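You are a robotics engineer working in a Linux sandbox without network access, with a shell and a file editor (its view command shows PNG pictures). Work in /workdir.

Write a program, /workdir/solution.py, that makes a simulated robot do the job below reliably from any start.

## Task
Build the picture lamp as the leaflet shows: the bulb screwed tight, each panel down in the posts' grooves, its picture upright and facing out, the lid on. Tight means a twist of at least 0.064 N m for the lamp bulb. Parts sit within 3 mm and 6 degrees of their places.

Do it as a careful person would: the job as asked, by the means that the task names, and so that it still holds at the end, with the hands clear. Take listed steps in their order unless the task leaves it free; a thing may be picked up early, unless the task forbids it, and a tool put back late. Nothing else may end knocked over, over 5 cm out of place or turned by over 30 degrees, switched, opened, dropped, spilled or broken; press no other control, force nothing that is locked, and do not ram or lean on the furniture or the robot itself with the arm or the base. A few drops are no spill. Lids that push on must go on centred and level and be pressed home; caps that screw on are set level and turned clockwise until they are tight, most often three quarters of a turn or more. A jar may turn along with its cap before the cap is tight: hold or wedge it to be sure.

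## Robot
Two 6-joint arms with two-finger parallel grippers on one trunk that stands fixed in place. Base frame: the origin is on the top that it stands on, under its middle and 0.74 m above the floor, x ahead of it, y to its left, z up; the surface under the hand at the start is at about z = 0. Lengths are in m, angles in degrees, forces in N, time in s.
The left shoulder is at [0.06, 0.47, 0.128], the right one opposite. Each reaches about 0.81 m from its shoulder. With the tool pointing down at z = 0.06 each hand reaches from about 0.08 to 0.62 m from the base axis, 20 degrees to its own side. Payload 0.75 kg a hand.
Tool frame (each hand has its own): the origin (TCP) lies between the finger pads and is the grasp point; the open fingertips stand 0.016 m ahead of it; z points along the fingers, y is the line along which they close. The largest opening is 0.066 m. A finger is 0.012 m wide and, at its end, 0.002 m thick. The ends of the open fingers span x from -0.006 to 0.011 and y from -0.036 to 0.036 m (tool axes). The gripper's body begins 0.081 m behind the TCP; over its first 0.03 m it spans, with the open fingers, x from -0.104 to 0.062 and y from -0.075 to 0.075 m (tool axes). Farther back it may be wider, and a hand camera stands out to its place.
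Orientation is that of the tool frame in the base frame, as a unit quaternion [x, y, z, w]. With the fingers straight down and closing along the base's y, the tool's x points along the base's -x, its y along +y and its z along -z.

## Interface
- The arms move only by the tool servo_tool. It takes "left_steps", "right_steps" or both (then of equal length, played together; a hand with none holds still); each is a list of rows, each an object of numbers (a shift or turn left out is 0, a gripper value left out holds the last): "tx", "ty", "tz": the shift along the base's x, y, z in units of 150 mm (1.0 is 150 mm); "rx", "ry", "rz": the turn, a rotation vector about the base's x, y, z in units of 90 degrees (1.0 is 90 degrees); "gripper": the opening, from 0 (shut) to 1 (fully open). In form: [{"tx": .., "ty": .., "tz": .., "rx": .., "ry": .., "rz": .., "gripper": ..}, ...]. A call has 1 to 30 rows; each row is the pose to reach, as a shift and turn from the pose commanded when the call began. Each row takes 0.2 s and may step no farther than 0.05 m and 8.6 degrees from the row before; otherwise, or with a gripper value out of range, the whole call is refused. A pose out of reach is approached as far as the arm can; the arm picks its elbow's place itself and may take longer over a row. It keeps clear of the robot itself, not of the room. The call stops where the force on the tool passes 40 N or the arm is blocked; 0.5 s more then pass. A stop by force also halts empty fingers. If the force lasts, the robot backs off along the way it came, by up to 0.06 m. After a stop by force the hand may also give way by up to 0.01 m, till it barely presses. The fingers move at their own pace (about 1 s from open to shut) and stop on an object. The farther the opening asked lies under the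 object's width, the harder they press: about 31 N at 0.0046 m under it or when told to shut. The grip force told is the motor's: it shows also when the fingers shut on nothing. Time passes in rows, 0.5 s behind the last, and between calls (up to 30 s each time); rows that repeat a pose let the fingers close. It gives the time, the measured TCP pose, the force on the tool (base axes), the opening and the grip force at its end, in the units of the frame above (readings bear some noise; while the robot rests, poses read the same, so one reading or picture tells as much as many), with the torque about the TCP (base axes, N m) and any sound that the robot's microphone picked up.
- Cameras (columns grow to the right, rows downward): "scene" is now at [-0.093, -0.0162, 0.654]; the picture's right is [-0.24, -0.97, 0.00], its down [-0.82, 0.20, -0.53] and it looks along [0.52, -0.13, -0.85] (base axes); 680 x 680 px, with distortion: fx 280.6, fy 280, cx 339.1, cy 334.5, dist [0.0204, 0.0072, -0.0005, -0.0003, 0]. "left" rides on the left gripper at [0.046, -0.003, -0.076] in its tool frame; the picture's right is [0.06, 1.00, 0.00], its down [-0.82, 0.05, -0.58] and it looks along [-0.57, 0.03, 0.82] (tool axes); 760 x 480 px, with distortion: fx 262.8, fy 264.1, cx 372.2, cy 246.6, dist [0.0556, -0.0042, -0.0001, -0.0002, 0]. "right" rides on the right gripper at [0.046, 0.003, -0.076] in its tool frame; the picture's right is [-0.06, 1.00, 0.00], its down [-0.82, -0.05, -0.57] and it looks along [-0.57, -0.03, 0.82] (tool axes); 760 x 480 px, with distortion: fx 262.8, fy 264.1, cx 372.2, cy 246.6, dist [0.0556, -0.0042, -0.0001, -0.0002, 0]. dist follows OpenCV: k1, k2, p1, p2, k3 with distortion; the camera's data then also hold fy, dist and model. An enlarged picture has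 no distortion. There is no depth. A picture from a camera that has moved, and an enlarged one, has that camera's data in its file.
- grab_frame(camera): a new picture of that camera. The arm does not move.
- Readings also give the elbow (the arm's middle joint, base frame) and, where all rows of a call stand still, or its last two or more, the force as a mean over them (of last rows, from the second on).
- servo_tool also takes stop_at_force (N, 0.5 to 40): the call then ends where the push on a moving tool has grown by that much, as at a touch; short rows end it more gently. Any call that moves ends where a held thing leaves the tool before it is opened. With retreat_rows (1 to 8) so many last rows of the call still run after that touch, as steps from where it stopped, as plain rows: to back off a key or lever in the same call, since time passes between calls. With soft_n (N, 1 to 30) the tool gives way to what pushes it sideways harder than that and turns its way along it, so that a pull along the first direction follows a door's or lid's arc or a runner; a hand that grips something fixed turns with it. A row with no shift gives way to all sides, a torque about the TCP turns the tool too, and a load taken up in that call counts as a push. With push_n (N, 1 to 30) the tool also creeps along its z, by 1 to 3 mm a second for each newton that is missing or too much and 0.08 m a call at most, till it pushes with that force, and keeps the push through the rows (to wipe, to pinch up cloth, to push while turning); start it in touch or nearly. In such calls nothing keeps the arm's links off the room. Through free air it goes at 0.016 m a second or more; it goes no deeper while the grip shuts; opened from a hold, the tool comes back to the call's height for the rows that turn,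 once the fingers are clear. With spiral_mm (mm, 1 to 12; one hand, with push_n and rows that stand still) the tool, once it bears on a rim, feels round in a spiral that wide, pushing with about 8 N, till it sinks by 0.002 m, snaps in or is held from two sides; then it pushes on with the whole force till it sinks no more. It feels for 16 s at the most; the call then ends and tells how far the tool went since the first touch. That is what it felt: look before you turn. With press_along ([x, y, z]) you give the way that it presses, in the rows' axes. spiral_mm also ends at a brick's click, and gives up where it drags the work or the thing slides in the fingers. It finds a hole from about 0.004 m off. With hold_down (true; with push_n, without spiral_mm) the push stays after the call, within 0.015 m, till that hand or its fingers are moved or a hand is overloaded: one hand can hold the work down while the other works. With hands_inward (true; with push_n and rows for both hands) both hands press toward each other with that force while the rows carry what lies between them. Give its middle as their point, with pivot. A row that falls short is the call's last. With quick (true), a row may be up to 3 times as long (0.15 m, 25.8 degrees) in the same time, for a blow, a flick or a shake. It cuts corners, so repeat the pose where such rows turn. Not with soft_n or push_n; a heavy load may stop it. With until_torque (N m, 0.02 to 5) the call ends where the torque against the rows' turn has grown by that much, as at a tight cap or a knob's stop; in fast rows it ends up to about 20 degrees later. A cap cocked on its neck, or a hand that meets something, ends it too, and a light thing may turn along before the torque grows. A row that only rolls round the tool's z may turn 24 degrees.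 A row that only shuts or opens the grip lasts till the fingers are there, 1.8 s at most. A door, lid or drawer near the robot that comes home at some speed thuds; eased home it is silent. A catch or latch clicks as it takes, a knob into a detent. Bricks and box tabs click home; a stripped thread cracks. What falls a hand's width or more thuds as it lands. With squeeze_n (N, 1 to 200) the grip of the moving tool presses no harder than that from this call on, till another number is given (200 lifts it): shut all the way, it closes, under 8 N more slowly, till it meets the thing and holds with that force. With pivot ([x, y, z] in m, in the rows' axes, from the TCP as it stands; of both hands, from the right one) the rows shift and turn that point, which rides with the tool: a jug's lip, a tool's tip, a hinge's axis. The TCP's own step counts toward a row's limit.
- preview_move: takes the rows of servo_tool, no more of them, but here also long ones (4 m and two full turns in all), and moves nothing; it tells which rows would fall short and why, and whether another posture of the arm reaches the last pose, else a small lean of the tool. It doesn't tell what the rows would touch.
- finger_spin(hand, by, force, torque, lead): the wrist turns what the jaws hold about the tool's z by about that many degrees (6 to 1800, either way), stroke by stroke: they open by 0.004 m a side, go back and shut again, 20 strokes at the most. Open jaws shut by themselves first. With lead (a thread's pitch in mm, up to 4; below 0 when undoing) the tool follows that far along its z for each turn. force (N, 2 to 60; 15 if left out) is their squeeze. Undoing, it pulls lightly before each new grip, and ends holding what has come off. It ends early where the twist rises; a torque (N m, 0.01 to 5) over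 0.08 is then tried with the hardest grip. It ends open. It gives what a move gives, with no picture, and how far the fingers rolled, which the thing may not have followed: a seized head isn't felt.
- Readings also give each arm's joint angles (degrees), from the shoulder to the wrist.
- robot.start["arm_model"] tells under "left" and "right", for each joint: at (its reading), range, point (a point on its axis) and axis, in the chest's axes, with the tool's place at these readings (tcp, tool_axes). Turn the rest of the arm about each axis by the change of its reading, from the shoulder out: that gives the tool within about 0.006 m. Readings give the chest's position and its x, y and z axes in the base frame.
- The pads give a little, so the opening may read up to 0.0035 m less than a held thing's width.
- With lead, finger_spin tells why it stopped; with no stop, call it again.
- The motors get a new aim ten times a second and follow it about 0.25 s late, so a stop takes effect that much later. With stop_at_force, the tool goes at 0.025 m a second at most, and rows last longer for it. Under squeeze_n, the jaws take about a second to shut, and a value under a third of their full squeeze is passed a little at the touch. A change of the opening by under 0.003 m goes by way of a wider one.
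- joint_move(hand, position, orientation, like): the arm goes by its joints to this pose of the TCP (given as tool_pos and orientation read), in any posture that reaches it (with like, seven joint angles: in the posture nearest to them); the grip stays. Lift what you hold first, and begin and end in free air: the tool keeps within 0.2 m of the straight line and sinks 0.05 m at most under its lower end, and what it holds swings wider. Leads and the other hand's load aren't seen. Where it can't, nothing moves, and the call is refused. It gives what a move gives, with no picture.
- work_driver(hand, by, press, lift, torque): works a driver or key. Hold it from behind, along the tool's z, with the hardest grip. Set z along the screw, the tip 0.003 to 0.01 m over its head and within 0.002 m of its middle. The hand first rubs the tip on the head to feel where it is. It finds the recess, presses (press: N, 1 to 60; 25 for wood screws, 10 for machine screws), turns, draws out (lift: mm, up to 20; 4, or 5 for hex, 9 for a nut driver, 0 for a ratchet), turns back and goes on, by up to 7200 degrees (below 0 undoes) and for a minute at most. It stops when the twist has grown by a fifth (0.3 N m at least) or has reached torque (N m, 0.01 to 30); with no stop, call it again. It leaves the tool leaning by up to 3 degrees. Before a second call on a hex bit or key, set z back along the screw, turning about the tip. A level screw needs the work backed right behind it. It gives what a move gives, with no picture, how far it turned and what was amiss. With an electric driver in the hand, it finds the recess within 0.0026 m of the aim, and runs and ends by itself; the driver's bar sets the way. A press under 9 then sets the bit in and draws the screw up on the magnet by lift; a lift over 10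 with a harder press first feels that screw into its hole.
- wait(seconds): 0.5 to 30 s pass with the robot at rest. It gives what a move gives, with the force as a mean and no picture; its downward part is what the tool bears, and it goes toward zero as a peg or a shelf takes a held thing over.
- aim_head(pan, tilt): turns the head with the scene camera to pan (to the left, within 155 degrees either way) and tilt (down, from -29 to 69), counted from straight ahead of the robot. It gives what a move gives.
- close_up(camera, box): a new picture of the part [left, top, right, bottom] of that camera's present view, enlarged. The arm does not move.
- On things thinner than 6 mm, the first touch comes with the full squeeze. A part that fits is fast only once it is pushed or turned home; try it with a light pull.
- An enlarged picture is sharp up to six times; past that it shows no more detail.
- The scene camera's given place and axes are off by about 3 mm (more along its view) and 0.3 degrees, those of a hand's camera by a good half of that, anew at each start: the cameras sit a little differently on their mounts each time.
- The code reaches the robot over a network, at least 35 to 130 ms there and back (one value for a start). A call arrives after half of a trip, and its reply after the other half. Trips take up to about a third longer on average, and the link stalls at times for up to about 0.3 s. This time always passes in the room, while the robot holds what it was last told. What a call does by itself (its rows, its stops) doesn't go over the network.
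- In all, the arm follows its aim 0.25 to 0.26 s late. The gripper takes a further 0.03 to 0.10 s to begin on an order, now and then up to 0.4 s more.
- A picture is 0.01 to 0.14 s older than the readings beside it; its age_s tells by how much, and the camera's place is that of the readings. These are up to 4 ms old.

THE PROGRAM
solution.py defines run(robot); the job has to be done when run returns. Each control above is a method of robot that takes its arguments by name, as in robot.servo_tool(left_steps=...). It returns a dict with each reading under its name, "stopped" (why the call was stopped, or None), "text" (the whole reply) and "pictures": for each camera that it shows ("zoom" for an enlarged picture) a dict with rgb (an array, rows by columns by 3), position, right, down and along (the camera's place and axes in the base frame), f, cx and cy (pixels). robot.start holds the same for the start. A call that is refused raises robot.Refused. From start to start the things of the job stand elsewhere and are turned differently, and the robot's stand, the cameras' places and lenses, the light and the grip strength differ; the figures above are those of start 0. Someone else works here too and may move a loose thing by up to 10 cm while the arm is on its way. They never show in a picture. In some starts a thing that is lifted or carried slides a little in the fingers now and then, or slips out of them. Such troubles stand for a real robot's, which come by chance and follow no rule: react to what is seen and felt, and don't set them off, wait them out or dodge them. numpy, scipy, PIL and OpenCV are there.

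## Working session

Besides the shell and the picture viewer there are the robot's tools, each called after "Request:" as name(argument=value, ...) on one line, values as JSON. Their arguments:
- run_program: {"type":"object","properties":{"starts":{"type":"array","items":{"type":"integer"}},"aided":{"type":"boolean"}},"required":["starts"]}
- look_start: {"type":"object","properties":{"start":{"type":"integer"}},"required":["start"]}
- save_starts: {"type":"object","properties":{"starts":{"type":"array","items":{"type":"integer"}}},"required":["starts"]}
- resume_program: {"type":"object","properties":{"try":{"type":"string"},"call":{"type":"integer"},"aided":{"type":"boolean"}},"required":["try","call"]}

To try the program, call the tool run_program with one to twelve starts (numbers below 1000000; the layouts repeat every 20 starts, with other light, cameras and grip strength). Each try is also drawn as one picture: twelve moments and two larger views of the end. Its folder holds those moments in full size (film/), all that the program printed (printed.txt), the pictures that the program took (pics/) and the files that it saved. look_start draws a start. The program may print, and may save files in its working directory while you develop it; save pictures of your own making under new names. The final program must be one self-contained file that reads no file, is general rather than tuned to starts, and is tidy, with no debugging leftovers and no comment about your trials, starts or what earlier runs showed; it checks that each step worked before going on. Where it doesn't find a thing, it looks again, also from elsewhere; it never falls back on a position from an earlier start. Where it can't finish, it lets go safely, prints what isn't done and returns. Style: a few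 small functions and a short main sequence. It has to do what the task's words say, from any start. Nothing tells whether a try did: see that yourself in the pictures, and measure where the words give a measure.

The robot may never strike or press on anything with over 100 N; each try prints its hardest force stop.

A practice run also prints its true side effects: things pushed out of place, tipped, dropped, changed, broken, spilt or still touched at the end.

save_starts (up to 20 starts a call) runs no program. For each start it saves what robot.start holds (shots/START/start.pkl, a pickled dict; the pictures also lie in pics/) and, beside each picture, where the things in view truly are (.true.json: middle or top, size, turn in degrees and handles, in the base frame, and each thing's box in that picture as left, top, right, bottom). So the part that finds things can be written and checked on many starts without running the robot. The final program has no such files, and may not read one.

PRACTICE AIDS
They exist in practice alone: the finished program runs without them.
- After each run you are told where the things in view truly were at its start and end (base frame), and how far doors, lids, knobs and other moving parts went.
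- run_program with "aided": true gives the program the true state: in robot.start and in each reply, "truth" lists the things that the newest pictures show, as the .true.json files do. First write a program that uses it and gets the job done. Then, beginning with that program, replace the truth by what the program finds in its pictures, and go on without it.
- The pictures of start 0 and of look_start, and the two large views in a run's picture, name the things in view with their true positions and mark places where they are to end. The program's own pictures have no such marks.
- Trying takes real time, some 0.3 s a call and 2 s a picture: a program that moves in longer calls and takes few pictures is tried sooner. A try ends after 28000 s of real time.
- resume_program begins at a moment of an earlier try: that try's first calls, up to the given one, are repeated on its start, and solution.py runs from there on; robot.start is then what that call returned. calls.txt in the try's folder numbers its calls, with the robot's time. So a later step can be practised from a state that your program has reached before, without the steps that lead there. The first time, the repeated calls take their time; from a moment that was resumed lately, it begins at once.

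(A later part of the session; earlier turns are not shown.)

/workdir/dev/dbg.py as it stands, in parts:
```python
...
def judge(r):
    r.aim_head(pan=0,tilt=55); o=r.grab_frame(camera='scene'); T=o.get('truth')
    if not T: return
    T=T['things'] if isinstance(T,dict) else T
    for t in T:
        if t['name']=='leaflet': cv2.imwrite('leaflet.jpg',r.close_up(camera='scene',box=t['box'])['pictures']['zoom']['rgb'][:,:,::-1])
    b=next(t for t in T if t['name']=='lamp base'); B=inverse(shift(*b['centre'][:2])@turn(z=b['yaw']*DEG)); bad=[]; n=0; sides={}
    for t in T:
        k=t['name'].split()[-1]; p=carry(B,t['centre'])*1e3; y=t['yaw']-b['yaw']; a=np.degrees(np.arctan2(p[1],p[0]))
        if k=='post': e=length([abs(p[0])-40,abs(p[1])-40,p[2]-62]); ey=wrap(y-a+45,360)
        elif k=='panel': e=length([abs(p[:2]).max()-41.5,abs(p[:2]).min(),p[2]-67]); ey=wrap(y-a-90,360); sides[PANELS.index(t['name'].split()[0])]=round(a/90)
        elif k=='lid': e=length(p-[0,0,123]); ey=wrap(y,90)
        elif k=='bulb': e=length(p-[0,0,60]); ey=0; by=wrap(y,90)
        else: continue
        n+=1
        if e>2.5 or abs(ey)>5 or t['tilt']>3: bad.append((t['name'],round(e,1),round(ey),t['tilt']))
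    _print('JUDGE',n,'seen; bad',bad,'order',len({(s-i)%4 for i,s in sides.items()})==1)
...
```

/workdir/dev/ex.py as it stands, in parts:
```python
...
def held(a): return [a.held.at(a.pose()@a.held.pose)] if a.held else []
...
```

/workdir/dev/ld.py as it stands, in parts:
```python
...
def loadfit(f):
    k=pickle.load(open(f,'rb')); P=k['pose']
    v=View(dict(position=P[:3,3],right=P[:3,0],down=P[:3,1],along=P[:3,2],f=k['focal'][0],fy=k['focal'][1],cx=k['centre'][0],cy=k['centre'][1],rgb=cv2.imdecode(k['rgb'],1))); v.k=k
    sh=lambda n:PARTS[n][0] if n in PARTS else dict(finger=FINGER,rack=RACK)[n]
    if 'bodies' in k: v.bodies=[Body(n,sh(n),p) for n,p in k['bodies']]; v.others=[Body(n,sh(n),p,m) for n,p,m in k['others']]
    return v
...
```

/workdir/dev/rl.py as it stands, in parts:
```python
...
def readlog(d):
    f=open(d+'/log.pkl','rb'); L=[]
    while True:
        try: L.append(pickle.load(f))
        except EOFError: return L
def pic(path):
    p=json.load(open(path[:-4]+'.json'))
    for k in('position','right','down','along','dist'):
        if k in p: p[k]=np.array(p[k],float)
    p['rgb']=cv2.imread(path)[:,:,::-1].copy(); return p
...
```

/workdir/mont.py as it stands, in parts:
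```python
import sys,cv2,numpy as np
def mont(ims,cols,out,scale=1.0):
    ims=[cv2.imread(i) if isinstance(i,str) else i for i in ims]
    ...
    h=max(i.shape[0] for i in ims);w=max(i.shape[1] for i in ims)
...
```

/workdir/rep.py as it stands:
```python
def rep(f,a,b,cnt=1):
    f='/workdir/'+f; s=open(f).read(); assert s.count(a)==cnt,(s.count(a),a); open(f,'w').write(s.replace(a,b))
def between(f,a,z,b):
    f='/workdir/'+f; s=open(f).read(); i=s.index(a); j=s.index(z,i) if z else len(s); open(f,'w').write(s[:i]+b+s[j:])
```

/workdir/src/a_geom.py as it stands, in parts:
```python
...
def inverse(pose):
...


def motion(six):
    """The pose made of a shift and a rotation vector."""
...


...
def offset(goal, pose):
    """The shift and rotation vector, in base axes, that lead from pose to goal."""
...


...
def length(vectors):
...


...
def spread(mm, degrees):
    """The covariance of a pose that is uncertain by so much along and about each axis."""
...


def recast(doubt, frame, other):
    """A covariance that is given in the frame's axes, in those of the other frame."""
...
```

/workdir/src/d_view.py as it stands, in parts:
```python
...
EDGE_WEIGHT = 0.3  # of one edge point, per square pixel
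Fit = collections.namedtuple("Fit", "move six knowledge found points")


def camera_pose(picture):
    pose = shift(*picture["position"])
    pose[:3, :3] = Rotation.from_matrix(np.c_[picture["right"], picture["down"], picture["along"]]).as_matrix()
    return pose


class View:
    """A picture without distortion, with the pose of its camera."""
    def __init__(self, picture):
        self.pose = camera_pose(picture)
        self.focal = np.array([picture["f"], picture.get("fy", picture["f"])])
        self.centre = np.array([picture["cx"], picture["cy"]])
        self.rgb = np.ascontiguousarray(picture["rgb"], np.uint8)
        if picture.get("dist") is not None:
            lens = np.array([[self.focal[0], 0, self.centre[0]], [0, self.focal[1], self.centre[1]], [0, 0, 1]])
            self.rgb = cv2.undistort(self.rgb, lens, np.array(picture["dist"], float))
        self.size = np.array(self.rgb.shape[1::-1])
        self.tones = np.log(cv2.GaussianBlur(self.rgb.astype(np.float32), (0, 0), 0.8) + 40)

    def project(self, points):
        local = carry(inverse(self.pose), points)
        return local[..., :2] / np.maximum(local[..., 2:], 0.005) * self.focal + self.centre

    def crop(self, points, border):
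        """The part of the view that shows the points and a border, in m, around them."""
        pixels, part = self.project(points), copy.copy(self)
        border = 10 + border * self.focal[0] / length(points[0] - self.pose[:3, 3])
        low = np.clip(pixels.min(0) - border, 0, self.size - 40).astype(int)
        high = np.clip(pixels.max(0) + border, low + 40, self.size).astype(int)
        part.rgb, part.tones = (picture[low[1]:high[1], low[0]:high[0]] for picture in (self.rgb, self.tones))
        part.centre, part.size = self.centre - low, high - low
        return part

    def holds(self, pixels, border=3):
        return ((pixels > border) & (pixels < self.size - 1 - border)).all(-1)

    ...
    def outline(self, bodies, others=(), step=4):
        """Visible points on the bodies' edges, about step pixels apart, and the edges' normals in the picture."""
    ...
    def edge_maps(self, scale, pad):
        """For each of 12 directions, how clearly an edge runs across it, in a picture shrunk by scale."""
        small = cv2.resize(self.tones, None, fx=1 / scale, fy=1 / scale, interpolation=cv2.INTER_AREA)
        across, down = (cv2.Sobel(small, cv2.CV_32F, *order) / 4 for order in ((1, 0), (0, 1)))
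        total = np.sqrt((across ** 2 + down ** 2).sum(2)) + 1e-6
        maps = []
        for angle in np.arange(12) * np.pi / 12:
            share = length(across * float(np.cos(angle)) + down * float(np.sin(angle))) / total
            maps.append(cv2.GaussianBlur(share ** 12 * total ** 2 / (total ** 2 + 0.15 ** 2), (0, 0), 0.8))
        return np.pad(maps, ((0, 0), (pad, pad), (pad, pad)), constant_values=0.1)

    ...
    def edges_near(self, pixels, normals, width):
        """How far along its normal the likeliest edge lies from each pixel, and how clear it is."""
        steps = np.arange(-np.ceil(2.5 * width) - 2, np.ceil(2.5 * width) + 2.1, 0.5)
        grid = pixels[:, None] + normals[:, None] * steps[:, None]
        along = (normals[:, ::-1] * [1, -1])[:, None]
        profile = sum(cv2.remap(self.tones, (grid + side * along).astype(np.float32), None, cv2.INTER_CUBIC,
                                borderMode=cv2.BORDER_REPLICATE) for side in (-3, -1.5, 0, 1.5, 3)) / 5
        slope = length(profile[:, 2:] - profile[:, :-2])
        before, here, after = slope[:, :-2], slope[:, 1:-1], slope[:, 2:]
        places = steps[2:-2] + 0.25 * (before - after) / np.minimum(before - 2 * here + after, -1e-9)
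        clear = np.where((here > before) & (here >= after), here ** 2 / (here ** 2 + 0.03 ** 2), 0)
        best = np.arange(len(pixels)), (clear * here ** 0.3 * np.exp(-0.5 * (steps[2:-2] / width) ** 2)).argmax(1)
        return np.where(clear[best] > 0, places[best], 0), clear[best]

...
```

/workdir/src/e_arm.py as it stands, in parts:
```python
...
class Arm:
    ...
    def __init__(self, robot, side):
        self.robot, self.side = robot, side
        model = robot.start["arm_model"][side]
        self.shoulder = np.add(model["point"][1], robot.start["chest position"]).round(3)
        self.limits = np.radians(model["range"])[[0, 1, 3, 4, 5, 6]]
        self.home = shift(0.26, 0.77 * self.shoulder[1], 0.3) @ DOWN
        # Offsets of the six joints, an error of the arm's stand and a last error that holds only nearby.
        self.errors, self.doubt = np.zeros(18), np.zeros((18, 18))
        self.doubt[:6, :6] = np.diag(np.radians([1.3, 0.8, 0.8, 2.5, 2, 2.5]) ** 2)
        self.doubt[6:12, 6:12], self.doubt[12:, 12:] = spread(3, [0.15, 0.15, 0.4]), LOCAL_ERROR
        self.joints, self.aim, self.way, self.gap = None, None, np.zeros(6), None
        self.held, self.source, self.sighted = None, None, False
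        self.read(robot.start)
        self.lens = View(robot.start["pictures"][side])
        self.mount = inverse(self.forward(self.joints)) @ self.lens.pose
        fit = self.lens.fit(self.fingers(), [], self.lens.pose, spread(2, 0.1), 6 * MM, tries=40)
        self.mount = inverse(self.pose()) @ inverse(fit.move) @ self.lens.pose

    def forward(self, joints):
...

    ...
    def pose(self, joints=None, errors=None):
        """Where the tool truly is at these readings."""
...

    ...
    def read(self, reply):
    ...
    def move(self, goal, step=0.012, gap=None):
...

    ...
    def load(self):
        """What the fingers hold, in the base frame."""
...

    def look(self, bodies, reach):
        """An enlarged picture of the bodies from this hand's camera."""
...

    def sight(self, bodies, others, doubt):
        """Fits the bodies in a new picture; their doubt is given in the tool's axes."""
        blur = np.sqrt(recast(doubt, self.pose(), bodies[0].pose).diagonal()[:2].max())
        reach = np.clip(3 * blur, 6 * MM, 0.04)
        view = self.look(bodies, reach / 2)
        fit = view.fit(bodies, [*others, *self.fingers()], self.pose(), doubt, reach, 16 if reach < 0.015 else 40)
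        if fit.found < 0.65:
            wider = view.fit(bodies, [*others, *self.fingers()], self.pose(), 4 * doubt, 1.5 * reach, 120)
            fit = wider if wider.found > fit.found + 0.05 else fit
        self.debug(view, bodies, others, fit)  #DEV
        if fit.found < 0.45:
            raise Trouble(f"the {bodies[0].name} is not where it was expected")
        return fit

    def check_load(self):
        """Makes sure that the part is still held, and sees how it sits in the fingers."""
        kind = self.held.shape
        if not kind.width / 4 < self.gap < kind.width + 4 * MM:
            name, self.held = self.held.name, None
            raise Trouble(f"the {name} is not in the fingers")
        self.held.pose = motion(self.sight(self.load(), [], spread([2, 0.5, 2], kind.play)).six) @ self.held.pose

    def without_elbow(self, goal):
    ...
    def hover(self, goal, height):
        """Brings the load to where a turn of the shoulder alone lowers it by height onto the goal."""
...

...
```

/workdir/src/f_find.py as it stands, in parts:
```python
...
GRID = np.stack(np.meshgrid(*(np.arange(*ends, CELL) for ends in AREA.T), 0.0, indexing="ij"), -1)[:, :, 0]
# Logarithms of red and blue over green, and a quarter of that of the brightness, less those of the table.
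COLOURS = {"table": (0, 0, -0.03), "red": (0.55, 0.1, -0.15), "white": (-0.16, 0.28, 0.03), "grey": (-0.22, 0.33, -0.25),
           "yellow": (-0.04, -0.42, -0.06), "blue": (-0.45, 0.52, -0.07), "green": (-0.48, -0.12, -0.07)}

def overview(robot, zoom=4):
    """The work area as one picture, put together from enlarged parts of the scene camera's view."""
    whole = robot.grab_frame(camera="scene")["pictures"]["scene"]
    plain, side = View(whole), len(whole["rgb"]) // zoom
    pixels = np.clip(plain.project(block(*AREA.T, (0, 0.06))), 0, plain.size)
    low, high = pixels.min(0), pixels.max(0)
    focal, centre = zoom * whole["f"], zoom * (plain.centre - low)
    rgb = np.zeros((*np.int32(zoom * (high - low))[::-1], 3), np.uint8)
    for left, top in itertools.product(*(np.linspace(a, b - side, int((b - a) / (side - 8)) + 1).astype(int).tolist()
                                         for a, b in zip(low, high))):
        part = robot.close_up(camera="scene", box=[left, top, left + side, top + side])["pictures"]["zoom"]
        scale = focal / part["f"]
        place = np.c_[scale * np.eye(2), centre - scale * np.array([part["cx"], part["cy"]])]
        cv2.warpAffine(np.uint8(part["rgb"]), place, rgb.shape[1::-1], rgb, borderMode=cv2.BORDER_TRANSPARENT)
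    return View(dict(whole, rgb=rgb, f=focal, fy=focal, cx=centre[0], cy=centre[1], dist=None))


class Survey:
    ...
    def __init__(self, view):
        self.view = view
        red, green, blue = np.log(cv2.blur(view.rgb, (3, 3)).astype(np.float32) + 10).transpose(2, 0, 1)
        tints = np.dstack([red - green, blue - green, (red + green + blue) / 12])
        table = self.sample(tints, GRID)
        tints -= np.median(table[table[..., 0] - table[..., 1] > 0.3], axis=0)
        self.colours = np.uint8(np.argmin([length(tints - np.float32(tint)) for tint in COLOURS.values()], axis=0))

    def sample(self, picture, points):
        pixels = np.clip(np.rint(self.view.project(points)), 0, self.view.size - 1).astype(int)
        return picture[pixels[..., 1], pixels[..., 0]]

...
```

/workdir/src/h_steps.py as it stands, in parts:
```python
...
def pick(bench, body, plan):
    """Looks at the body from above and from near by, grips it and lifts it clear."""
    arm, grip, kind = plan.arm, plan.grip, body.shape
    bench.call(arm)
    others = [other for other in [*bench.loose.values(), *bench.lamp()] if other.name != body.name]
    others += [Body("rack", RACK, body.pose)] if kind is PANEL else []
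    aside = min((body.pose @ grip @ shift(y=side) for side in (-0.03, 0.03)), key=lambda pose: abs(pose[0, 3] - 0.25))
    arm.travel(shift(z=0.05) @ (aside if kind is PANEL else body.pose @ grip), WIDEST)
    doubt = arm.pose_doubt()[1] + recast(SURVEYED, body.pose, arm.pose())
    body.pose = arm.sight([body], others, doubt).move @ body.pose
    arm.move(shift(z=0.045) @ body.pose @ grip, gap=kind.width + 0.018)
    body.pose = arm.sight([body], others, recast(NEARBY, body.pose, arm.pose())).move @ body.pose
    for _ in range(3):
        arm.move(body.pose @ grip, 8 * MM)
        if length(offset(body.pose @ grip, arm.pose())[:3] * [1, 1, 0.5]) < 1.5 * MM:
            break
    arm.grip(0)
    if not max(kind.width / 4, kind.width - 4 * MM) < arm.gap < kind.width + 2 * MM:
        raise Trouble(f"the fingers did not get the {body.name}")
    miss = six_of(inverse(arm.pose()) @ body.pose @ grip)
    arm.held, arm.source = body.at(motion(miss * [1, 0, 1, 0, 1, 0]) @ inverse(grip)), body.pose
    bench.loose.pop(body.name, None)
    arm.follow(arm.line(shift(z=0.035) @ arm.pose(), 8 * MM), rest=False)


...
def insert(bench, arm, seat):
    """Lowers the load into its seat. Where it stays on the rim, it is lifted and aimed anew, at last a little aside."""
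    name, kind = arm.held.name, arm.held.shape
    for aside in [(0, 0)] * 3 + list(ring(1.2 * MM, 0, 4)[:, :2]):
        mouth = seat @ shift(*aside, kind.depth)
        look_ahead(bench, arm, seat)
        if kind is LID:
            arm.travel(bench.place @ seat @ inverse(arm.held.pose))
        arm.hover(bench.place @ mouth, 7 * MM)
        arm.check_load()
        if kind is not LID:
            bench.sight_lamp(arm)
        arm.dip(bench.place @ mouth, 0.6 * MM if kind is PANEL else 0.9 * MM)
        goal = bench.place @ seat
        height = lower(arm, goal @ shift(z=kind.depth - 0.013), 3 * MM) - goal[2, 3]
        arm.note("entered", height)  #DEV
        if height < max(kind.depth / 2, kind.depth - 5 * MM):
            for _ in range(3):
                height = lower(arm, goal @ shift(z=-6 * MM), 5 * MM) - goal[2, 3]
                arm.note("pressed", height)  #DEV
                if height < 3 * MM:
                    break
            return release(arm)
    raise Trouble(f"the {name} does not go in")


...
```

View /workdir/v/a.png

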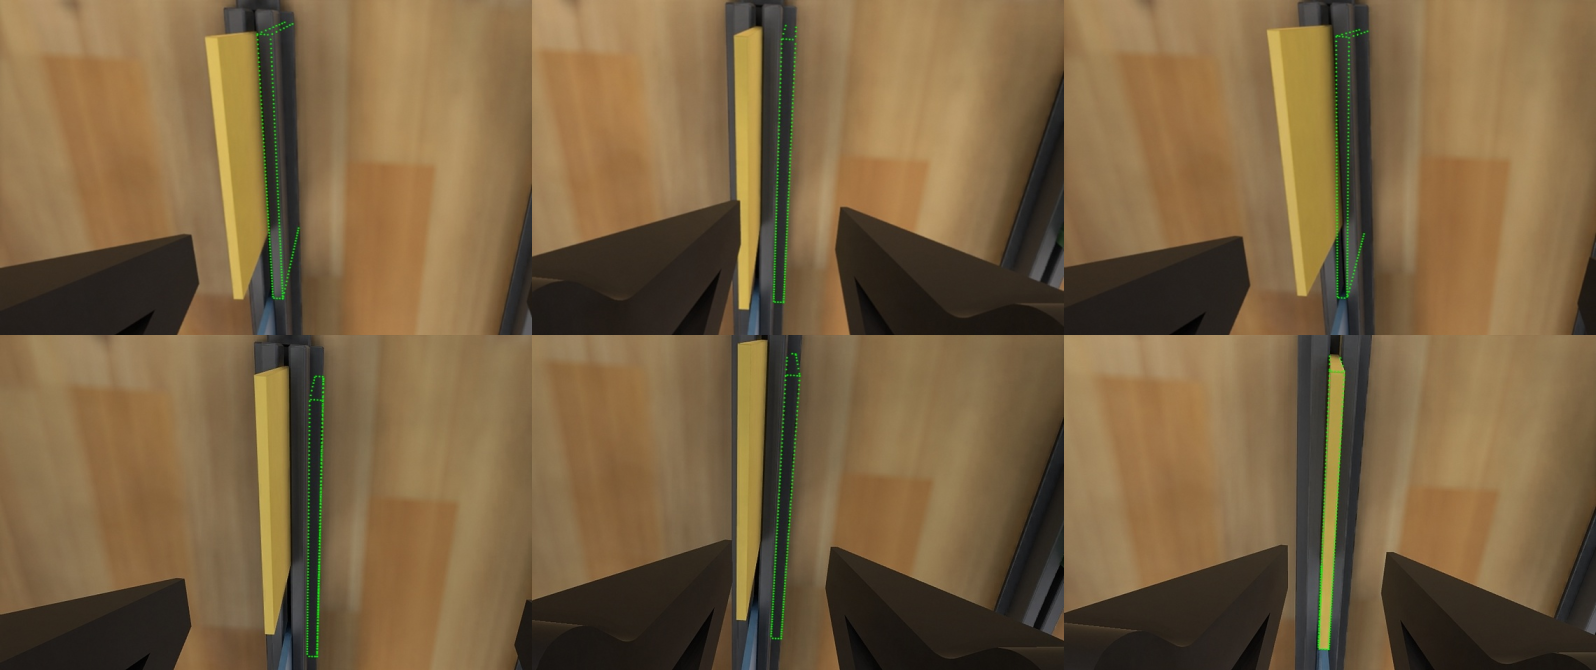

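```bash
cd /workdir; cat > lg.py <<'E'
import sys; sys.path.insert(0,'dev')
from rl import *
np.set_printoptions(precision=1,suppress=True,linewidth=200)
d,a,b,h=sys.argv[1],int(sys.argv[2]),int(sys.argv[3]),sys.argv[4]
for i,n,kw,o,dt in readlog('runs/'+d):
    if a<=i<=b:
        T=o.get('truth') or []; T=T['things'] if isinstance(T,dict) else T
        tr=[(t['centre'],t['yaw'],t['tilt']) for t in T if len(sys.argv)>5 and sys.argv[5] in t['name']]
        if h+'_tool_pos' in o: print(i,n[:5],len(kw.get(h+'_steps',[])),o['clock'],np.array(o[h+'_tool_pos'])*1e3,np.array(o[h+'_force']),'gap %.1f'%(o[h+'_finger_gap']*1e3),o[h+'_finger_force'],o.get('sound') or '','STOP' if o['stopped'] else '',*tr)
        else: print(i,n,*tr)
E
python lg.py 021_start27 21 30 right base; python lg.py 021_start29 22 28 right base; python - <<'E'
import sys; sys.path.insert(0,'dev')
from rl import *
print(readlog('runs/021_start27')[25][3]['text'][:330])
E
python sm.py 021 | grep "^check_load\|^pick\|^sight"; grep -h "pressed" runs/021_start28/dev.txt | tr -s ' ' | tr '\n' ';'
```

```text
21 close_up ([0.338, -0.069, 0.022], 163.0, 0)
22 servo 9 37.8 [338.8 -71.   41.5] [ 0.8  2.7 -0.6] gap 44.2 0.2   ([0.338, -0.069, 0.022], 163.0, 0)
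23 servo 2 39.2 [339.  -71.3  41.6] [1.6 2.2 0.4] gap 25.7 25.0   ([0.338, -0.068, 0.022], 163.0, 0)
24 servo 5 40.8 [339.4 -70.4  75.9] [-1.4 -1.  -6.6] gap 9.3 0.1   ([0.337, -0.068, 0.022], 163.0, 0)
25 servo 6 41.8 [340.8 -69.2  84.3] [3.3 3.1 3.6] gap 0.1 19.9  STOP ([0.337, -0.068, 0.022], 163.0, 0)
26 servo 0 42.8 [340.5 -69.2  83.6] [2.5 4.9 3.8] gap 0.1 19.5   ([0.337, -0.068, 0.022], 163.0, 0)
27 servo 0 43.6 [340.5 -69.3  83.3] [3.1 4.  3.2] gap 0.1 19.8   ([0.337, -0.068, 0.022], 163.0, 0)
28 servo 0 45.6 [340.4 -69.4  82.6] [2.2 3.5 2.8] gap 0.1 19.9   ([0.337, -0.068, 0.022], 163.0, 0)
29 joint 0 46.4 [340.3 -69.5  82.4] [1.6 2.5 2.7] gap 0.1 19.2   ([0.337, -0.068, 0.022], 163.0, 0)
30 servo 2 47.7 [339.8 -69.9  81.3] [3.2 5.7 2.9] gap 11.8 0.0   ([0.337, -0.068, 0.022], 163.0, 0)
22 servo 9 37.6 [328.9 -50.9  42.7] [3.1 4.6 0.3] gap 44.1 0.1   ([0.332, -0.059, 0.022], 97.0, 0)
23 servo 2 39.0 [329.4 -50.1  42.7] [4.6 8.1 0.1] gap 25.2 22.9   ([0.332, -0.058, 0.022], 97.0, 0)
24 servo 5 40.5 [328.9 -50.4  71.8] [  0.1   0.8 -10.2] gap 25.2 23.2   ([0.332, -0.059, 0.051], 97.0, 1)
25 servo 6 42.3 [328.8 -50.5 183.1] [-3.3 -5.1 -4.9] gap 0.0 18.0   ([0.332, -0.059, 0.022], 99.0, 0)
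26 servo 11 43.1 [328.2 -50.6 183.2] [-3.9 -6.6 -3.5] gap 0.0 17.8  STOP ([0.332, -0.059, 0.022], 99.0, 0)
27 servo 0 44.0 [328.3 -50.6 183.3] [-3.8 -6.1 -3.6] gap 0.0 18.4   ([0.332, -0.059, 0.022], 99.0, 0)
28 servo 0 44.8 [328.3 -50.6 183.4] [-3.9 -5.9 -2.8] gap 0.0 18.5   ([0.332, -0.059, 0.022], 99.0, 0)
clock: 41.8
left_tool_pos: [0.2612, 0.3614, 0.2995]
left_orientation: [-0.001, 1.0, 0.002, -0.003]
left_force: [-0.6, -0.4, -0.3]
left_torque: [0.04, 0.0, 0.05]
left_finger_gap: 0.0659
left_finger_force: 0.0
left_joint angles: [28.4, -22.9, 0.0, 99.1, 0.0, 104.1, 28.4]
left_elbow: [0.0061, 0.4973, 0.4286]
right_tool_pos: [0.3408
check_load base 9 found 0.77 min 0.72 021_21/f006 med 0.3 0.2 0.1 -0.2 -0.1 0.1 sd 0.6 0.4 1.4 0.2 0.2 0.3 worst 0.3 0.0 -4.2 0.0 -0.1 0.4 021_25/f006
check_load bulb 18 found 0.75 min 0.67 021_27/f013 med 0.0 0.0 0.1 0.1 0.1 0.0 sd 0.3 0.3 0.4 0.4 0.3 0.0 worst 0.6 0.6 1.4 0.4 0.1 0.0 021_26/f012
check_load lid 16 found 0.92 min 0.84 021_30/f097 med 0.0 0.0 0.0 0.0 0.0 0.0 sd 0.2 0.4 0.9 0.2 0.1 1.2 worst 0.4 -0.7 -2.3 -0.2 0.1 4.4 021_27/f097
check_load panel 66 found 0.89 min 0.73 021_25/f078 med 0.0 0.0 -0.1 0.0 0.0 0.0 sd 0.5 0.4 2.0 0.2 0.2 0.1 worst -0.2 0.6 6.3 -0.1 -0.5 0.1 021_28/f078
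check_load post 72 found 0.82 min 0.70 021_26/f032 med 0.1 0.0 0.0 0.0 0.0 0.0 sd 0.3 0.5 0.9 0.3 0.2 0.1 worst 0.4 1.4 -6.4 0.0 0.1 0.2 021_28/f030
pick base 22 found 0.89 min 0.86 021_21/f005 med -0.1 -0.0 0.0 0.0 0.0 0.0 sd 0.7 0.9 0.2 0.2 0.2 0.4 worst -0.3 2.1 0.3 0.1 0.3 -0.1 021_21/f004
pick bulb 18 found 0.93 min 0.91 021_22/f011 med 0.4 0.2 -0.2 -0.1 0.0 0.0 sd 2.3 2.2 1.1 0.2 0.3 0.2 worst 3.3 6.1 2.3 0.3 0.0 0.2 021_30/f010
pick lid 16 found 0.91 min 0.87 021_26/f093 med 0.6 0.2 -0.2 0.0 -0.1 0.0 sd 1.9 2.1 1.3 0.3 0.2 0.4 worst 6.2 1.2 3.2 -0.2 -0.3 0.9 021_25/f092
pick panel 73 found 0.83 min 0.36 021_24/f071 med -0.5 -0.2 -0.7 -0.1 0.4 0.1 sd 3.0 2.0 1.9 0.4 0.7 0.5 worst 12.8 -3.4 6.0 0.2 3.1 -0.3 021_30/f068
pick post 72 found 0.82 min 0.74 021_21/f027 med 0.2 0.1 0.1 0.0 0.0 0.1 sd 1.9 1.5 0.5 0.2 0.2 1.3 worst 6.3 -1.0 0.5 0.3 0.3 -0.4 021_25/f050
sight_lamp base 27 found 0.89 min 0.75 021_24/f002 med -0.8 -0.7 0.1 -0.2 0.0 0.2 sd 4.1 7.2 2.5 0.9 1.5 1.8 worst 0.3 -19.3 8.1 -3.8 -0.9 3.8 021_24/f002
sight_lamp bulb 118 found 0.87 min 0.67 021_21/f014 med 0.1 -0.1 0.0 0.0 0.0 0.0 sd 1.5 2.1 0.8 0.4 0.4 0.8 worst 1.1 14.2 1.9 2.0 -1.5 -0.3 021_28/f008
sight_lamp lid 16 found 0.78 min 0.67 021_21/f095 med -0.4 0.6 -0.1 0.2 -0.0 0.0 sd 1.1 0.7 0.4 0.2 0.1 0.2 worst 1.8 1.2 -0.9 0.1 -0.2 0.0 021_21/f095
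sight_lamp panel 107 found 0.78 min 0.68 021_21/f073 med 0.1 0.1 0.0 0.0 0.0 0.0 sd 2.8 1.8 0.6 0.3 0.6 0.3 worst 19.2 11.8 -2.3 2.3 -3.2 0.2 021_25/f058
sight_lamp post 108 found 0.81 min 0.67 021_21/f039 med 0.1 0.0 0.0 0.0 0.0 0.0 sd 1.0 0.9 0.4 0.2 0.1 0.1 worst 4.3 -0.7 0.1 -0.2 -0.2 -0.0 021_29/f032
65 pressed [0.2];171 pressed [-0.1];198 pressed [0.2];223 pressed [-0.];248 pressed [-0.2];280 pressed [-2.];311 pressed [-1.8];336 pressed [13.6];337 pressed [13.6];338 pressed [13.6];364 pressed [-2.2];392 pressed [-0.2];
```

```bash
cd /workdir; cat > t2.py <<'E'
import sys; sys.path.insert(0,'dev')
from ld import *
def tints(rgb):
    r,g,b=np.log(cv2.blur(rgb,(3,3)).astype(np.float32)+10).transpose(2,0,1); return np.dstack([r-g,b-g,(r+g+b)/12])
S=collections.defaultdict(list)
for d in sorted(glob.glob('runs/021*')):
    tb={}
    for h in('left','right'):
        t=tints(pic(d+'/pics/000_%s.png'%h)['rgb']).reshape(-1,3); tb[h[0]]=np.median(t[t[:,0]-t[:,1]>.3],0)
    for l in open(d+'/dev.txt'):
        w=l.split()
        if len(w)>4 and w[3]=='pick' and w[1][0]=='f' and float(w[w.index('found')+1])>.6:
            v=loadfit(d+'/'+w[1]+'.pkl'); b=v.bodies[0].at(v.k['move']@v.bodies[0].pose); T=tints(v.rgb)-tb[w[2]]
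            P,N=v.outline([b],v.others); px=v.project(P); col=PARTS[b.name][1]
            D=np.array([length(T-np.float32(c)) for c in COLOURS.values()]); own=[col]+([b.shape.badge[0]] if b.shape.badge else [])
            ex=np.min([D[list(COLOURS).index(c)] for c in own],0)-D.min(0)
            e=cv2.erode(ex,np.ones((9,9)))[px[:,1].astype(int),px[:,0].astype(int)]
            S[b.name.rstrip('1234')].append((np.percentile(e,50),np.percentile(e,85),np.percentile(ex,50),d[-2:]+w[1]))
    print(d,tb)
for k,s in S.items():
    a=np.array([x[:3] for x in s]); print(k,np.median(a,0),'bg min %.2f'%a[:,2].min(),[(round(float(s[i][1]),2),s[i][3]) for i in np.argsort(-a[:,1])[:6]])
E
OMP_NUM_THREADS=1 python t2.py
```

```text
runs/021_start21 {'l': array([ 0.19, -0.33,  1.26], dtype=float32), 'r': array([ 0.25, -0.34,  1.23], dtype=float32)}
runs/021_start22 {'l': array([ 0.16, -0.35,  1.23], dtype=float32), 'r': array([ 0.23, -0.37,  1.23], dtype=float32)}
runs/021_start24 {'l': array([ 0.23, -0.34,  1.24], dtype=float32), 'r': array([ 0.23, -0.35,  1.23], dtype=float32)}
runs/021_start25 {'l': array([ 0.21, -0.35,  1.24], dtype=float32), 'r': array([ 0.21, -0.34,  1.27], dtype=float32)}
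runs/021_start26 {'l': array([ 0.2 , -0.36,  1.27], dtype=float32), 'r': array([ 0.23, -0.33,  1.22], dtype=float32)}
runs/021_start27 {'l': array([ 0.23, -0.35,  1.22], dtype=float32), 'r': array([ 0.2 , -0.35,  1.21], dtype=float32)}
runs/021_start28 {'l': array([ 0.18, -0.3 ,  1.27], dtype=float32), 'r': array([ 0.21, -0.34,  1.26], dtype=float32)}
runs/021_start29 {'l': array([ 0.22, -0.35,  1.23], dtype=float32), 'r': array([ 0.21, -0.37,  1.21], dtype=float32)}
runs/021_start30 {'l': array([ 0.22, -0.34,  1.26], dtype=float32), 'r': array([ 0.19, -0.36,  1.22], dtype=float32)}
base [0.   0.   0.19] bg min 0.09 [(0.0, '21f004'), (0.0, '21f005'), (0.0, '22f004'), (0.0, '22f005'), (0.0, '24f004'), (0.0, '24f005')]
bulb [0.   0.   0.32] bg min 0.23 [(0.06, '26f011'), (0.04, '22f011'), (0.04, '22f010'), (0.02, '21f009'), (0.02, '26f010'), (0.02, '21f008')]
post  [0.   0.   0.48] bg min 0.20 [(0.0, '21f026'), (0.0, '21f027'), (0.0, '21f034'), (0.0, '21f035'), (0.0, '21f042'), (0.0, '21f043')]
white panel [0.   0.   0.32] bg min 0.27 [(0.0, '21f060'), (0.0, '21f061'), (0.0, '22f060'), (0.0, '22f061'), (0.0, '24f060'), (0.0, '24f061')]
yellow panel [0.   0.   0.36] bg min 0.31 [(0.62, '30f069'), (0.58, '30f068'), (0.56, '24f069'), (0.56, '24f074'), (0.0, '22f069'), (0.0, '22f068')]
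blue panel [0.   0.   0.65] bg min 0.60 [(0.0, '21f076'), (0.0, '21f077'), (0.0, '22f076'), (0.0, '22f077'), (0.0, '25f076'), (0.0, '25f077')]
green panel [0.   0.   0.41] bg min 0.39 [(0.29, '30f088'), (0.0, '21f084'), (0.0, '22f084'), (0.0, '21f085'), (0.0, '25f084'), (0.0, '25f085')]
lid [0.   0.   0.22] bg min 0.14 [(0.0, '21f092'), (0.0, '21f093'), (0.0, '22f092'), (0.0, '22f093'), (0.0, '25f092'), (0.0, '25f093')]
```

```bash
cd /workdir; sed -n '/STEP 10/,/STEP 11/p' runs/021_start28/dev.txt | tr -s ' ' | cut -c1-150; python lg.py 021_start28 324 341 left blue; grep -h check_load runs/021*/dev.txt | tr -d '[]' | awk '{n=NF; z=$(n-5); x=$(n-7); y=$(n-6); if (z*z+x*x+y*y>6 || $(n-2)^2+$(n-3)^2+$(n-4)^2>1.5) print}' | tr -s ' '
```

```text
318 STEP 10 the blue panel real 828
318 pick blue panel left cost 0.1 lean 0 [243.8 157.5 3.3]
321 f076 l pick blue panel 1 found 0.87 203 [-3.8 -1.8 -0. -0.4 0.8 0.7] gap 65.3
323 f077 l pick blue panel 1 found 0.85 213 [-1.3 0.9 0.2 0. 0.4 -0.1] gap 21.0
329 f078 l check_load blue panel 1 found 0.82 214 [-0.2 0.6 6.3 -0.1 -0.5 0.1] gap 1.8
330 f079 l sight_lamp base 8 found 0.81 706 [-0.1 -0.7 0.8 -0. 0. 0.1] gap 1.8
332 f080 l check_load blue panel 1 found 0.92 207 [ 0.1 -0.2 1.8 -0.2 -0.2 -0. ] gap 1.8
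333 f081 l sight_lamp base 8 found 0.83 674 [-0.1 -0.5 -0.4 -0.1 0. 0. ] gap 1.8
334 dip 1 [-0.1 0.2 -4.3 0.3 -0.2 0.1]
335 entered [69.9]
336 pressed [13.6]
337 pressed [13.6]
338 pressed [13.6]
344 f082 l sight_lamp base 8 found 0.81 956 [ 0.8 1. -0.1 0.2 -0.3 0. ] gap 65.4
345 f083 l is_seated blue panel 1 found 0.91 105 [ 0.1 -0. -0.8 -0.1 0.1 0. ] gap 65.4
345 seated [ 0.1 -0.1 -0.8 -0. 0.2 0. ]
345 STEP 11 the green panel real 925
324 servo 9 591.5 [241.3 159.6  76.4] [-2.3  2.8 -2.4] gap 21.0 0.2   ([0.241, 0.16, 0.044], -90.0, 2)
325 servo 2 592.8 [241.6 159.7  76.6] [ 1.  -0.8 -0.2] gap 1.8 32.5   ([0.24, 0.16, 0.044], -90.0, 1)
326 servo 5 594.4 [242.7 159.4 111.1] [-0.4  0.1 -6.3] gap 1.8 33.0   ([0.241, 0.16, 0.078], -90.0, 1)
327 servo 6 596.2 [243.  161.1 211.9] [-0.3  0.2 -6.2] gap 1.8 33.0   ([0.241, 0.161, 0.179], -90.0, 1)
328 servo 27 602.2 [238.1  17.6 212.2] [  5.  -12.9   5. ] gap 1.8 33.2   ([0.237, 0.023, 0.174], 117.0, 0)
329 close_up ([0.237, 0.023, 0.173], 117.0, 0)
330 close_up ([0.237, 0.023, 0.173], 117.0, 0)
331 servo 6 606.2 [236.4  18.3 184.3] [-2.7  4.1 -4.9] gap 1.8 32.9   ([0.235, 0.023, 0.146], 117.0, 1)
332 close_up ([0.235, 0.024, 0.146], 117.0, 1)
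333 close_up ([0.235, 0.024, 0.146], 117.0, 1)
334 servo 7 610.4 [237.   16.8 171.5] [ 3.5 -9.5  3.5] gap 1.8 33.1   ([0.236, 0.023, 0.133], 117.0, 1)
335 servo 6 612.3 [237.4  16.9 161.7] [-1.2  1.1 -1.9] gap 1.8 32.7   ([0.236, 0.023, 0.123], 117.0, 1)
336 servo 19 616.7 [237.   16.8 105.5] [-0.4 -1.1 21.3] gap 1.8 33.1   ([0.236, 0.023, 0.067], 117.0, 1)
337 servo 7 618.7 [236.8  16.7 105.5] [-6.4 18.2  9.9] gap 1.8 33.2   ([0.236, 0.023, 0.067], 118.0, 1)
338 servo 7 620.8 [236.6  16.4 105.5] [-6.  16.3  9.8] gap 1.8 33.4   ([0.236, 0.022, 0.067], 118.0, 1)
339 servo 4 622.2 [236.1  16.8 105.7] [-0.4  4.2 -3.5] gap 1.8 33.2   ([0.235, 0.023, 0.067], 118.0, 1)
340 servo 2 623.6 [236.  17. 106.] [-2.   5.1 -3.3] gap 20.9 0.0   ([0.235, 0.023, 0.067], 117.0, 0)
341 servo 5 625.2 [236.4  16.5 139.7] [ 0.   2.  -6.9] gap 20.9 0.1   ([0.235, 0.023, 0.067], 117.0, 0)
322 f078 l check_load blue panel 1 found 0.87 212 0.9 0.3 -3. 0.1 0.1 -0.1 gap 2.0
269 f062 l check_load white panel 1 found 0.81 215 0.4 -0.5 5.4 -0.2 -0.3 -0. gap 2.1
272 f064 l check_load white panel 1 found 0.90 206 0.1 -0.1 4.2 0. 0.3 -0. gap 2.1
29 f006 r check_load base 1 found 0.81 411 0.3 0. -4.2 0. -0.1 0.4 gap 25.5
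330 f078 l check_load blue panel 1 found 0.73 214 0.2 -0.4 -5.6 0.1 -0.2 -0.4 gap 2.0
388 f094 r check_load lid 1 found 0.91 211 -0.1 -0.3 -2.4 0.1 -0. 2.5 gap 20.5
303 f070 l check_load yellow panel 1 found 0.78 214 -1.7 0.5 5.5 0.3 -0.7 -0.1 gap 1.8
76 f015 r check_load bulb 1 found 0.76 130 -0.2 -0.5 0.3 -1.1 0.6 -0. gap 23.7
344 f081 l check_load blue panel 1 found 0.90 213 -0.5 -0.7 -2.6 0.1 -0.1 -0.2 gap 1.8
404 f097 r check_load lid 1 found 0.91 237 0.4 -0.7 -2.3 -0.2 0.1 4.4 gap 20.7
163 f030 r check_load post 1 1 found 0.89 165 0.4 1.4 -6.4 0. 0.1 0.2 gap 14.8
302 f072 l check_load yellow panel 1 found 0.84 208 -0.3 -0.2 -3.2 -0. -0.2 0. gap 1.9
329 f078 l check_load blue panel 1 found 0.82 214 -0.2 0.6 6.3 -0.1 -0.5 0.1 gap 1.8
318 f073 l check_load yellow panel 1 found 0.88 226 -2.1 -1.2 0.9 -0.2 0.1 -0.1 gap 1.9
343 f081 l check_load blue panel 1 found 0.90 207 0.9 -0.1 -3.2 -0.2 -0.2 -0.1 gap 1.9
325 f073 l check_load yellow panel 1 found 0.87 210 -0.8 0.2 -2.8 0.4 0.2 -0.2 gap 2.1
```

```bash
cd /workdir; R=runs/021_start28; python mont.py v/a.png 3 0.8 $R/f078.jpg $R/f080.jpg $R/f081.jpg $R/f072.jpg $R/f030.jpg runs/021_start25/f078.jpg
```

```text
(no output)
```

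View /workdir/v/a.png

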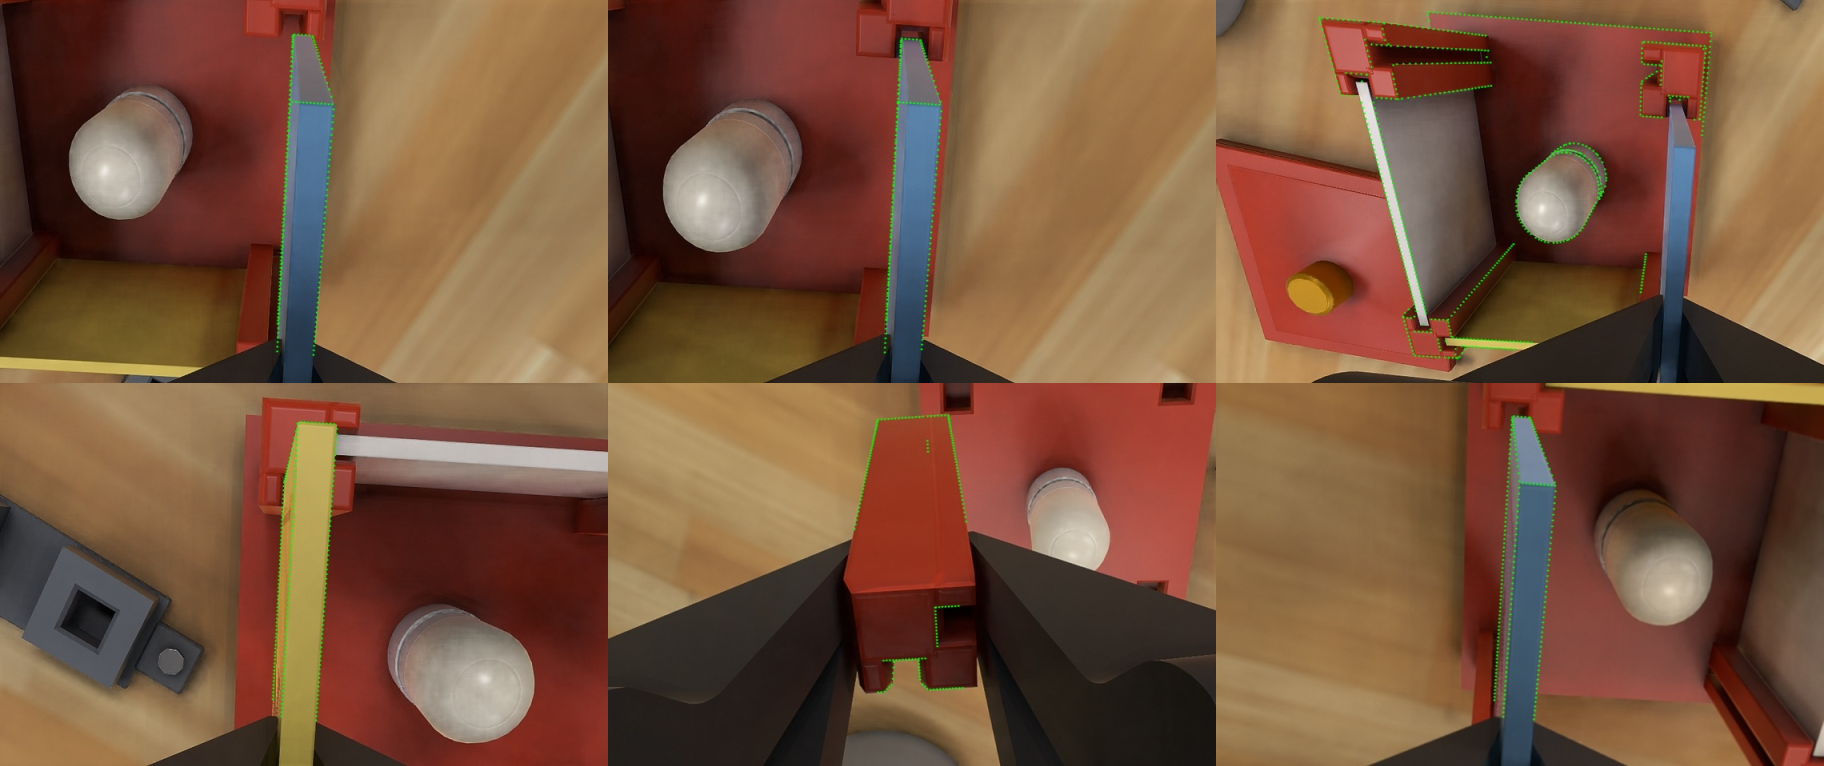

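```bash
cd /workdir; python - <<'E'
from rep import *
s=open('src/f_find.py').read(); i=s.index('# Logarithms'); j=s.index('\n\ndef overview'); col=s[i:j]
rep('src/f_find.py',col,'')
rep('src/d_view.py','Fit = collections.namedtuple("Fit", "move six knowledge found points")\n','Fit = collections.namedtuple("Fit", "move six knowledge found points")\n'+col)
rep('src/d_view.py','''(0, 0), 0.8) + 40)
''','''(0, 0), 0.8) + 40)
        self.wanted = np.ones(self.rgb.shape[:2], np.float32)

    def tints(self):
        red, green, blue = np.log(cv2.blur(self.rgb, (3, 3)).astype(np.float32) + 10).transpose(2, 0, 1)
        return np.dstack([red - green, blue - green, (red + green + blue) / 12])

    def unlikeness(self, table):
        """For each colour, how far each pixel is from it, given the tint of the table."""
        tints = self.tints() - table
        return {colour: length(tints - np.float32(tint)) for colour, tint in COLOURS.items()}

    def keep_to(self, colours, table):
        """From now on, only edges next to one of these colours count."""
        far = self.unlikeness(table)
        near = np.min([far[colour] for colour in colours], axis=0) < np.min([*far.values()], axis=0) + 0.06
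        self.wanted = cv2.dilate(np.float32(near), np.ones((9, 9)))
''')
rep('src/d_view.py','''def camera_pose(''','''def wood_tint(tints):
    return np.median(tints[tints[..., 0] - tints[..., 1] > 0.3], axis=0)


def camera_pose(''')
rep('src/d_view.py','''        part.rgb, part.tones = (picture[low[1]:high[1], low[0]:high[0]] for picture in (self.rgb, self.tones))
''','''        window = np.s_[low[1]:high[1], low[0]:high[0]]
        part.rgb, part.tones, part.wanted = self.rgb[window], self.tones[window], self.wanted[window]
''')
rep('src/d_view.py','''        small = cv2.resize(self.tones, None, fx=1 / scale, fy=1 / scale, interpolation=cv2.INTER_AREA)
''','''        small, wanted = (cv2.resize(picture, None, fx=1 / scale, fy=1 / scale, interpolation=cv2.INTER_AREA)
                         for picture in (self.tones, self.wanted))
''')
rep('src/d_view.py','GaussianBlur(share ** 12','GaussianBlur(wanted * share ** 12')
rep('src/d_view.py','''        best = np.arange(len(pixels)), (clear''','''        clear *= cv2.remap(self.wanted, np.float32(grid[:, 2:-2]), None, cv2.INTER_NEAREST)
        best = np.arange(len(pixels)), (clear''')
between('src/f_find.py','        red, green, blue =','\n    def sample','''        table = wood_tint(self.sample(view.tints(), GRID))
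        self.colours = np.uint8(np.argmin([*view.unlikeness(table).values()], axis=0))
''')
rep('src/e_arm.py','''        self.mount = inverse(self.forward(self.joints)) @ self.lens.pose
''','''        self.mount, self.table = inverse(self.forward(self.joints)) @ self.lens.pose, wood_tint(self.lens.tints())
''')
rep('src/e_arm.py','def sight(self, bodies, others, doubt):','def sight(self, bodies, others, doubt, colours=()):')
rep('src/e_arm.py','''        view = self.look(bodies, reach / 2)
''','''        view = self.look(bodies, reach / 2)
        if colours:
            view.keep_to(colours, self.table)
''')
rep('src/e_arm.py','''        self.held.pose = motion(self.sight(self.load(), [], spread([2, 0.5, 2], kind.play)).six) @ self.held.pose
''','''        six = self.sight(self.load(), [], spread([2, 0.5, 2], kind.play)).six
        if kind is PANEL:  # it shows edge-on, which tells too little of its distance
            six[:3] -= six[2] * np.array([-0.15, 0, 1])
        self.held.pose = motion(six) @ self.held.pose
''')
rep('src/h_steps.py','''    body.pose = arm.sight([body], others, doubt).move @ body.pose
''','''    colours = [PARTS[body.name][1], *(kind.badge or ())[:1]]
    body.pose = arm.sight([body], others, doubt, colours).move @ body.pose
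''')
rep('src/h_steps.py','recast(NEARBY, body.pose, arm.pose())).move','recast(NEARBY, body.pose, arm.pose()), colours).move')
rep('src/h_steps.py','for side in (-0.03, 0.03)','for side in (-0.045, 0.045)')
rep('src/h_steps.py','arm.hover(bench.place @ mouth, 7 * MM)','arm.hover(bench.place @ mouth, 0.013 if kind is PANEL else 0.008)')
rep('dev/dbg.py',"box=t['box'])","box=[int(x) for x in np.r_[(c:=View(o['pictures']['scene']).project(t['centre']))-[110,75],c+[110,75]]])")
E
python mont.py v/a.png 3 0.8 runs/021*/leaflet.jpg; ls runs/021*/leaflet.jpg
```

```text
[ WARN:0@0.008] global loadsave.cpp:275 findDecoder imread_('runs/021*/leaflet.jpg'): can't open/read file: check file path/integrity
Traceback (most recent call last):
  File "/workdir/mont.py", line 11, in <module>
    mont(sys.argv[4:],int(sys.argv[2]),sys.argv[1],float(sys.argv[3]))
    ~~~~^^^^^^^^^^^^^^^^^^^^^^^^^^^^^^^^^^^^^^^^^^^^^^^^^^^^^^^^^^^^^^
  File "/workdir/mont.py", line 4, in mont
    if scale!=1: ims=[cv2.resize(i,None,fx=scale,fy=scale,interpolation=cv2.INTER_AREA if scale<1 else cv2.INTER_CUBIC) for i in ims]
                      ~~~~~~~~~~^^^^^^^^^^^^^^^^^^^^^^^^^^^^^^^^^^^^^^^^^^^^^^^^^^^^^^^^^^^^^^^^^^^^^^^^^^^^^^^^^^^^^^^
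cv2.error: OpenCV(4.12.0) /io/opencv/modules/imgproc/src/resize.cpp:4208: error: (-215:Assertion failed) !ssize.empty() in function 'resize'

ls: cannot access 'runs/021*/leaflet.jpg': No such file or directory
```

```bash
cd /workdir; python - <<'E'
from rep import *
rep('src/e_arm.py','[-0.15, 0, 1]','[-0.06, 0, 1]')
between('dev/dbg.py',"    for t in T:\n        if t['name']=='leaflet'","    b=next(","    c=View(o['pictures']['scene']).project([.6,.03,.13]); cv2.imwrite('leaflet.jpg',r.close_up(camera='scene',box=[int(x) for x in np.r_[c-[140,65],c+[140,65]]])['pictures']['zoom']['rgb'][:,:,::-1])\n")
rep('dev/dbg.py',"round(e,1)","round(float(e),1)")
E
cat > t2.py <<'E'
import sys; sys.path.insert(0,'dev')
from ld import *
for f in ['24/f068','24/f071','24/f073','30/f068','30/f088','21/f060','21/f092','21/f004','26/f011']:
    d='runs/021_start'+f; v=loadfit(d+'.pkl'); b=v.bodies[0]; v.keep_to([PARTS[b.name][1],*(b.shape.badge or ())[:1]],wood_tint(View(pic(d[:-4]+'pics/000_left.png')).tints()))
    r=v.fit([b],v.others,v.k['tool'],recast(SURVEYED,b.pose,v.k['tool'])+spread(2,.5),.018,40); print(f,b.name,round(r.found,2),offset(r.move@b.pose,b.pose)*U)
E
OMP_NUM_THREADS=1 python t2.py
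```

```text
24/f068 yellow panel 0.28 [-10.97  -1.25  -2.04  -0.24   1.14   2.83]
24/f071 yellow panel 0.44 [-10.13  -0.2    0.1   -0.58  -0.45   1.41]
24/f073 yellow panel 0.34 [-6.62 -0.12  0.18 -0.46 -1.72  4.28]
30/f068 yellow panel 0.84 [ 1.38 -0.67 -2.66 -0.25  0.88 -0.34]
30/f088 green panel 0.74 [-0.12 -1.3  -0.61 -0.53  0.29  0.11]
21/f060 white panel 0.88 [-5.79 -3.21  2.95 -1.58  2.76  0.57]
21/f092 lid 0.9 [ 3.64  0.73 -0.44 -0.53 -0.    0.61]
21/f004 base 0.89 [-0.33  2.13  0.27  0.08  0.27 -0.05]
26/f011 bulb 0.82 [ 0.37  0.33 -0.52 -0.14 -0.16  0.26]
```

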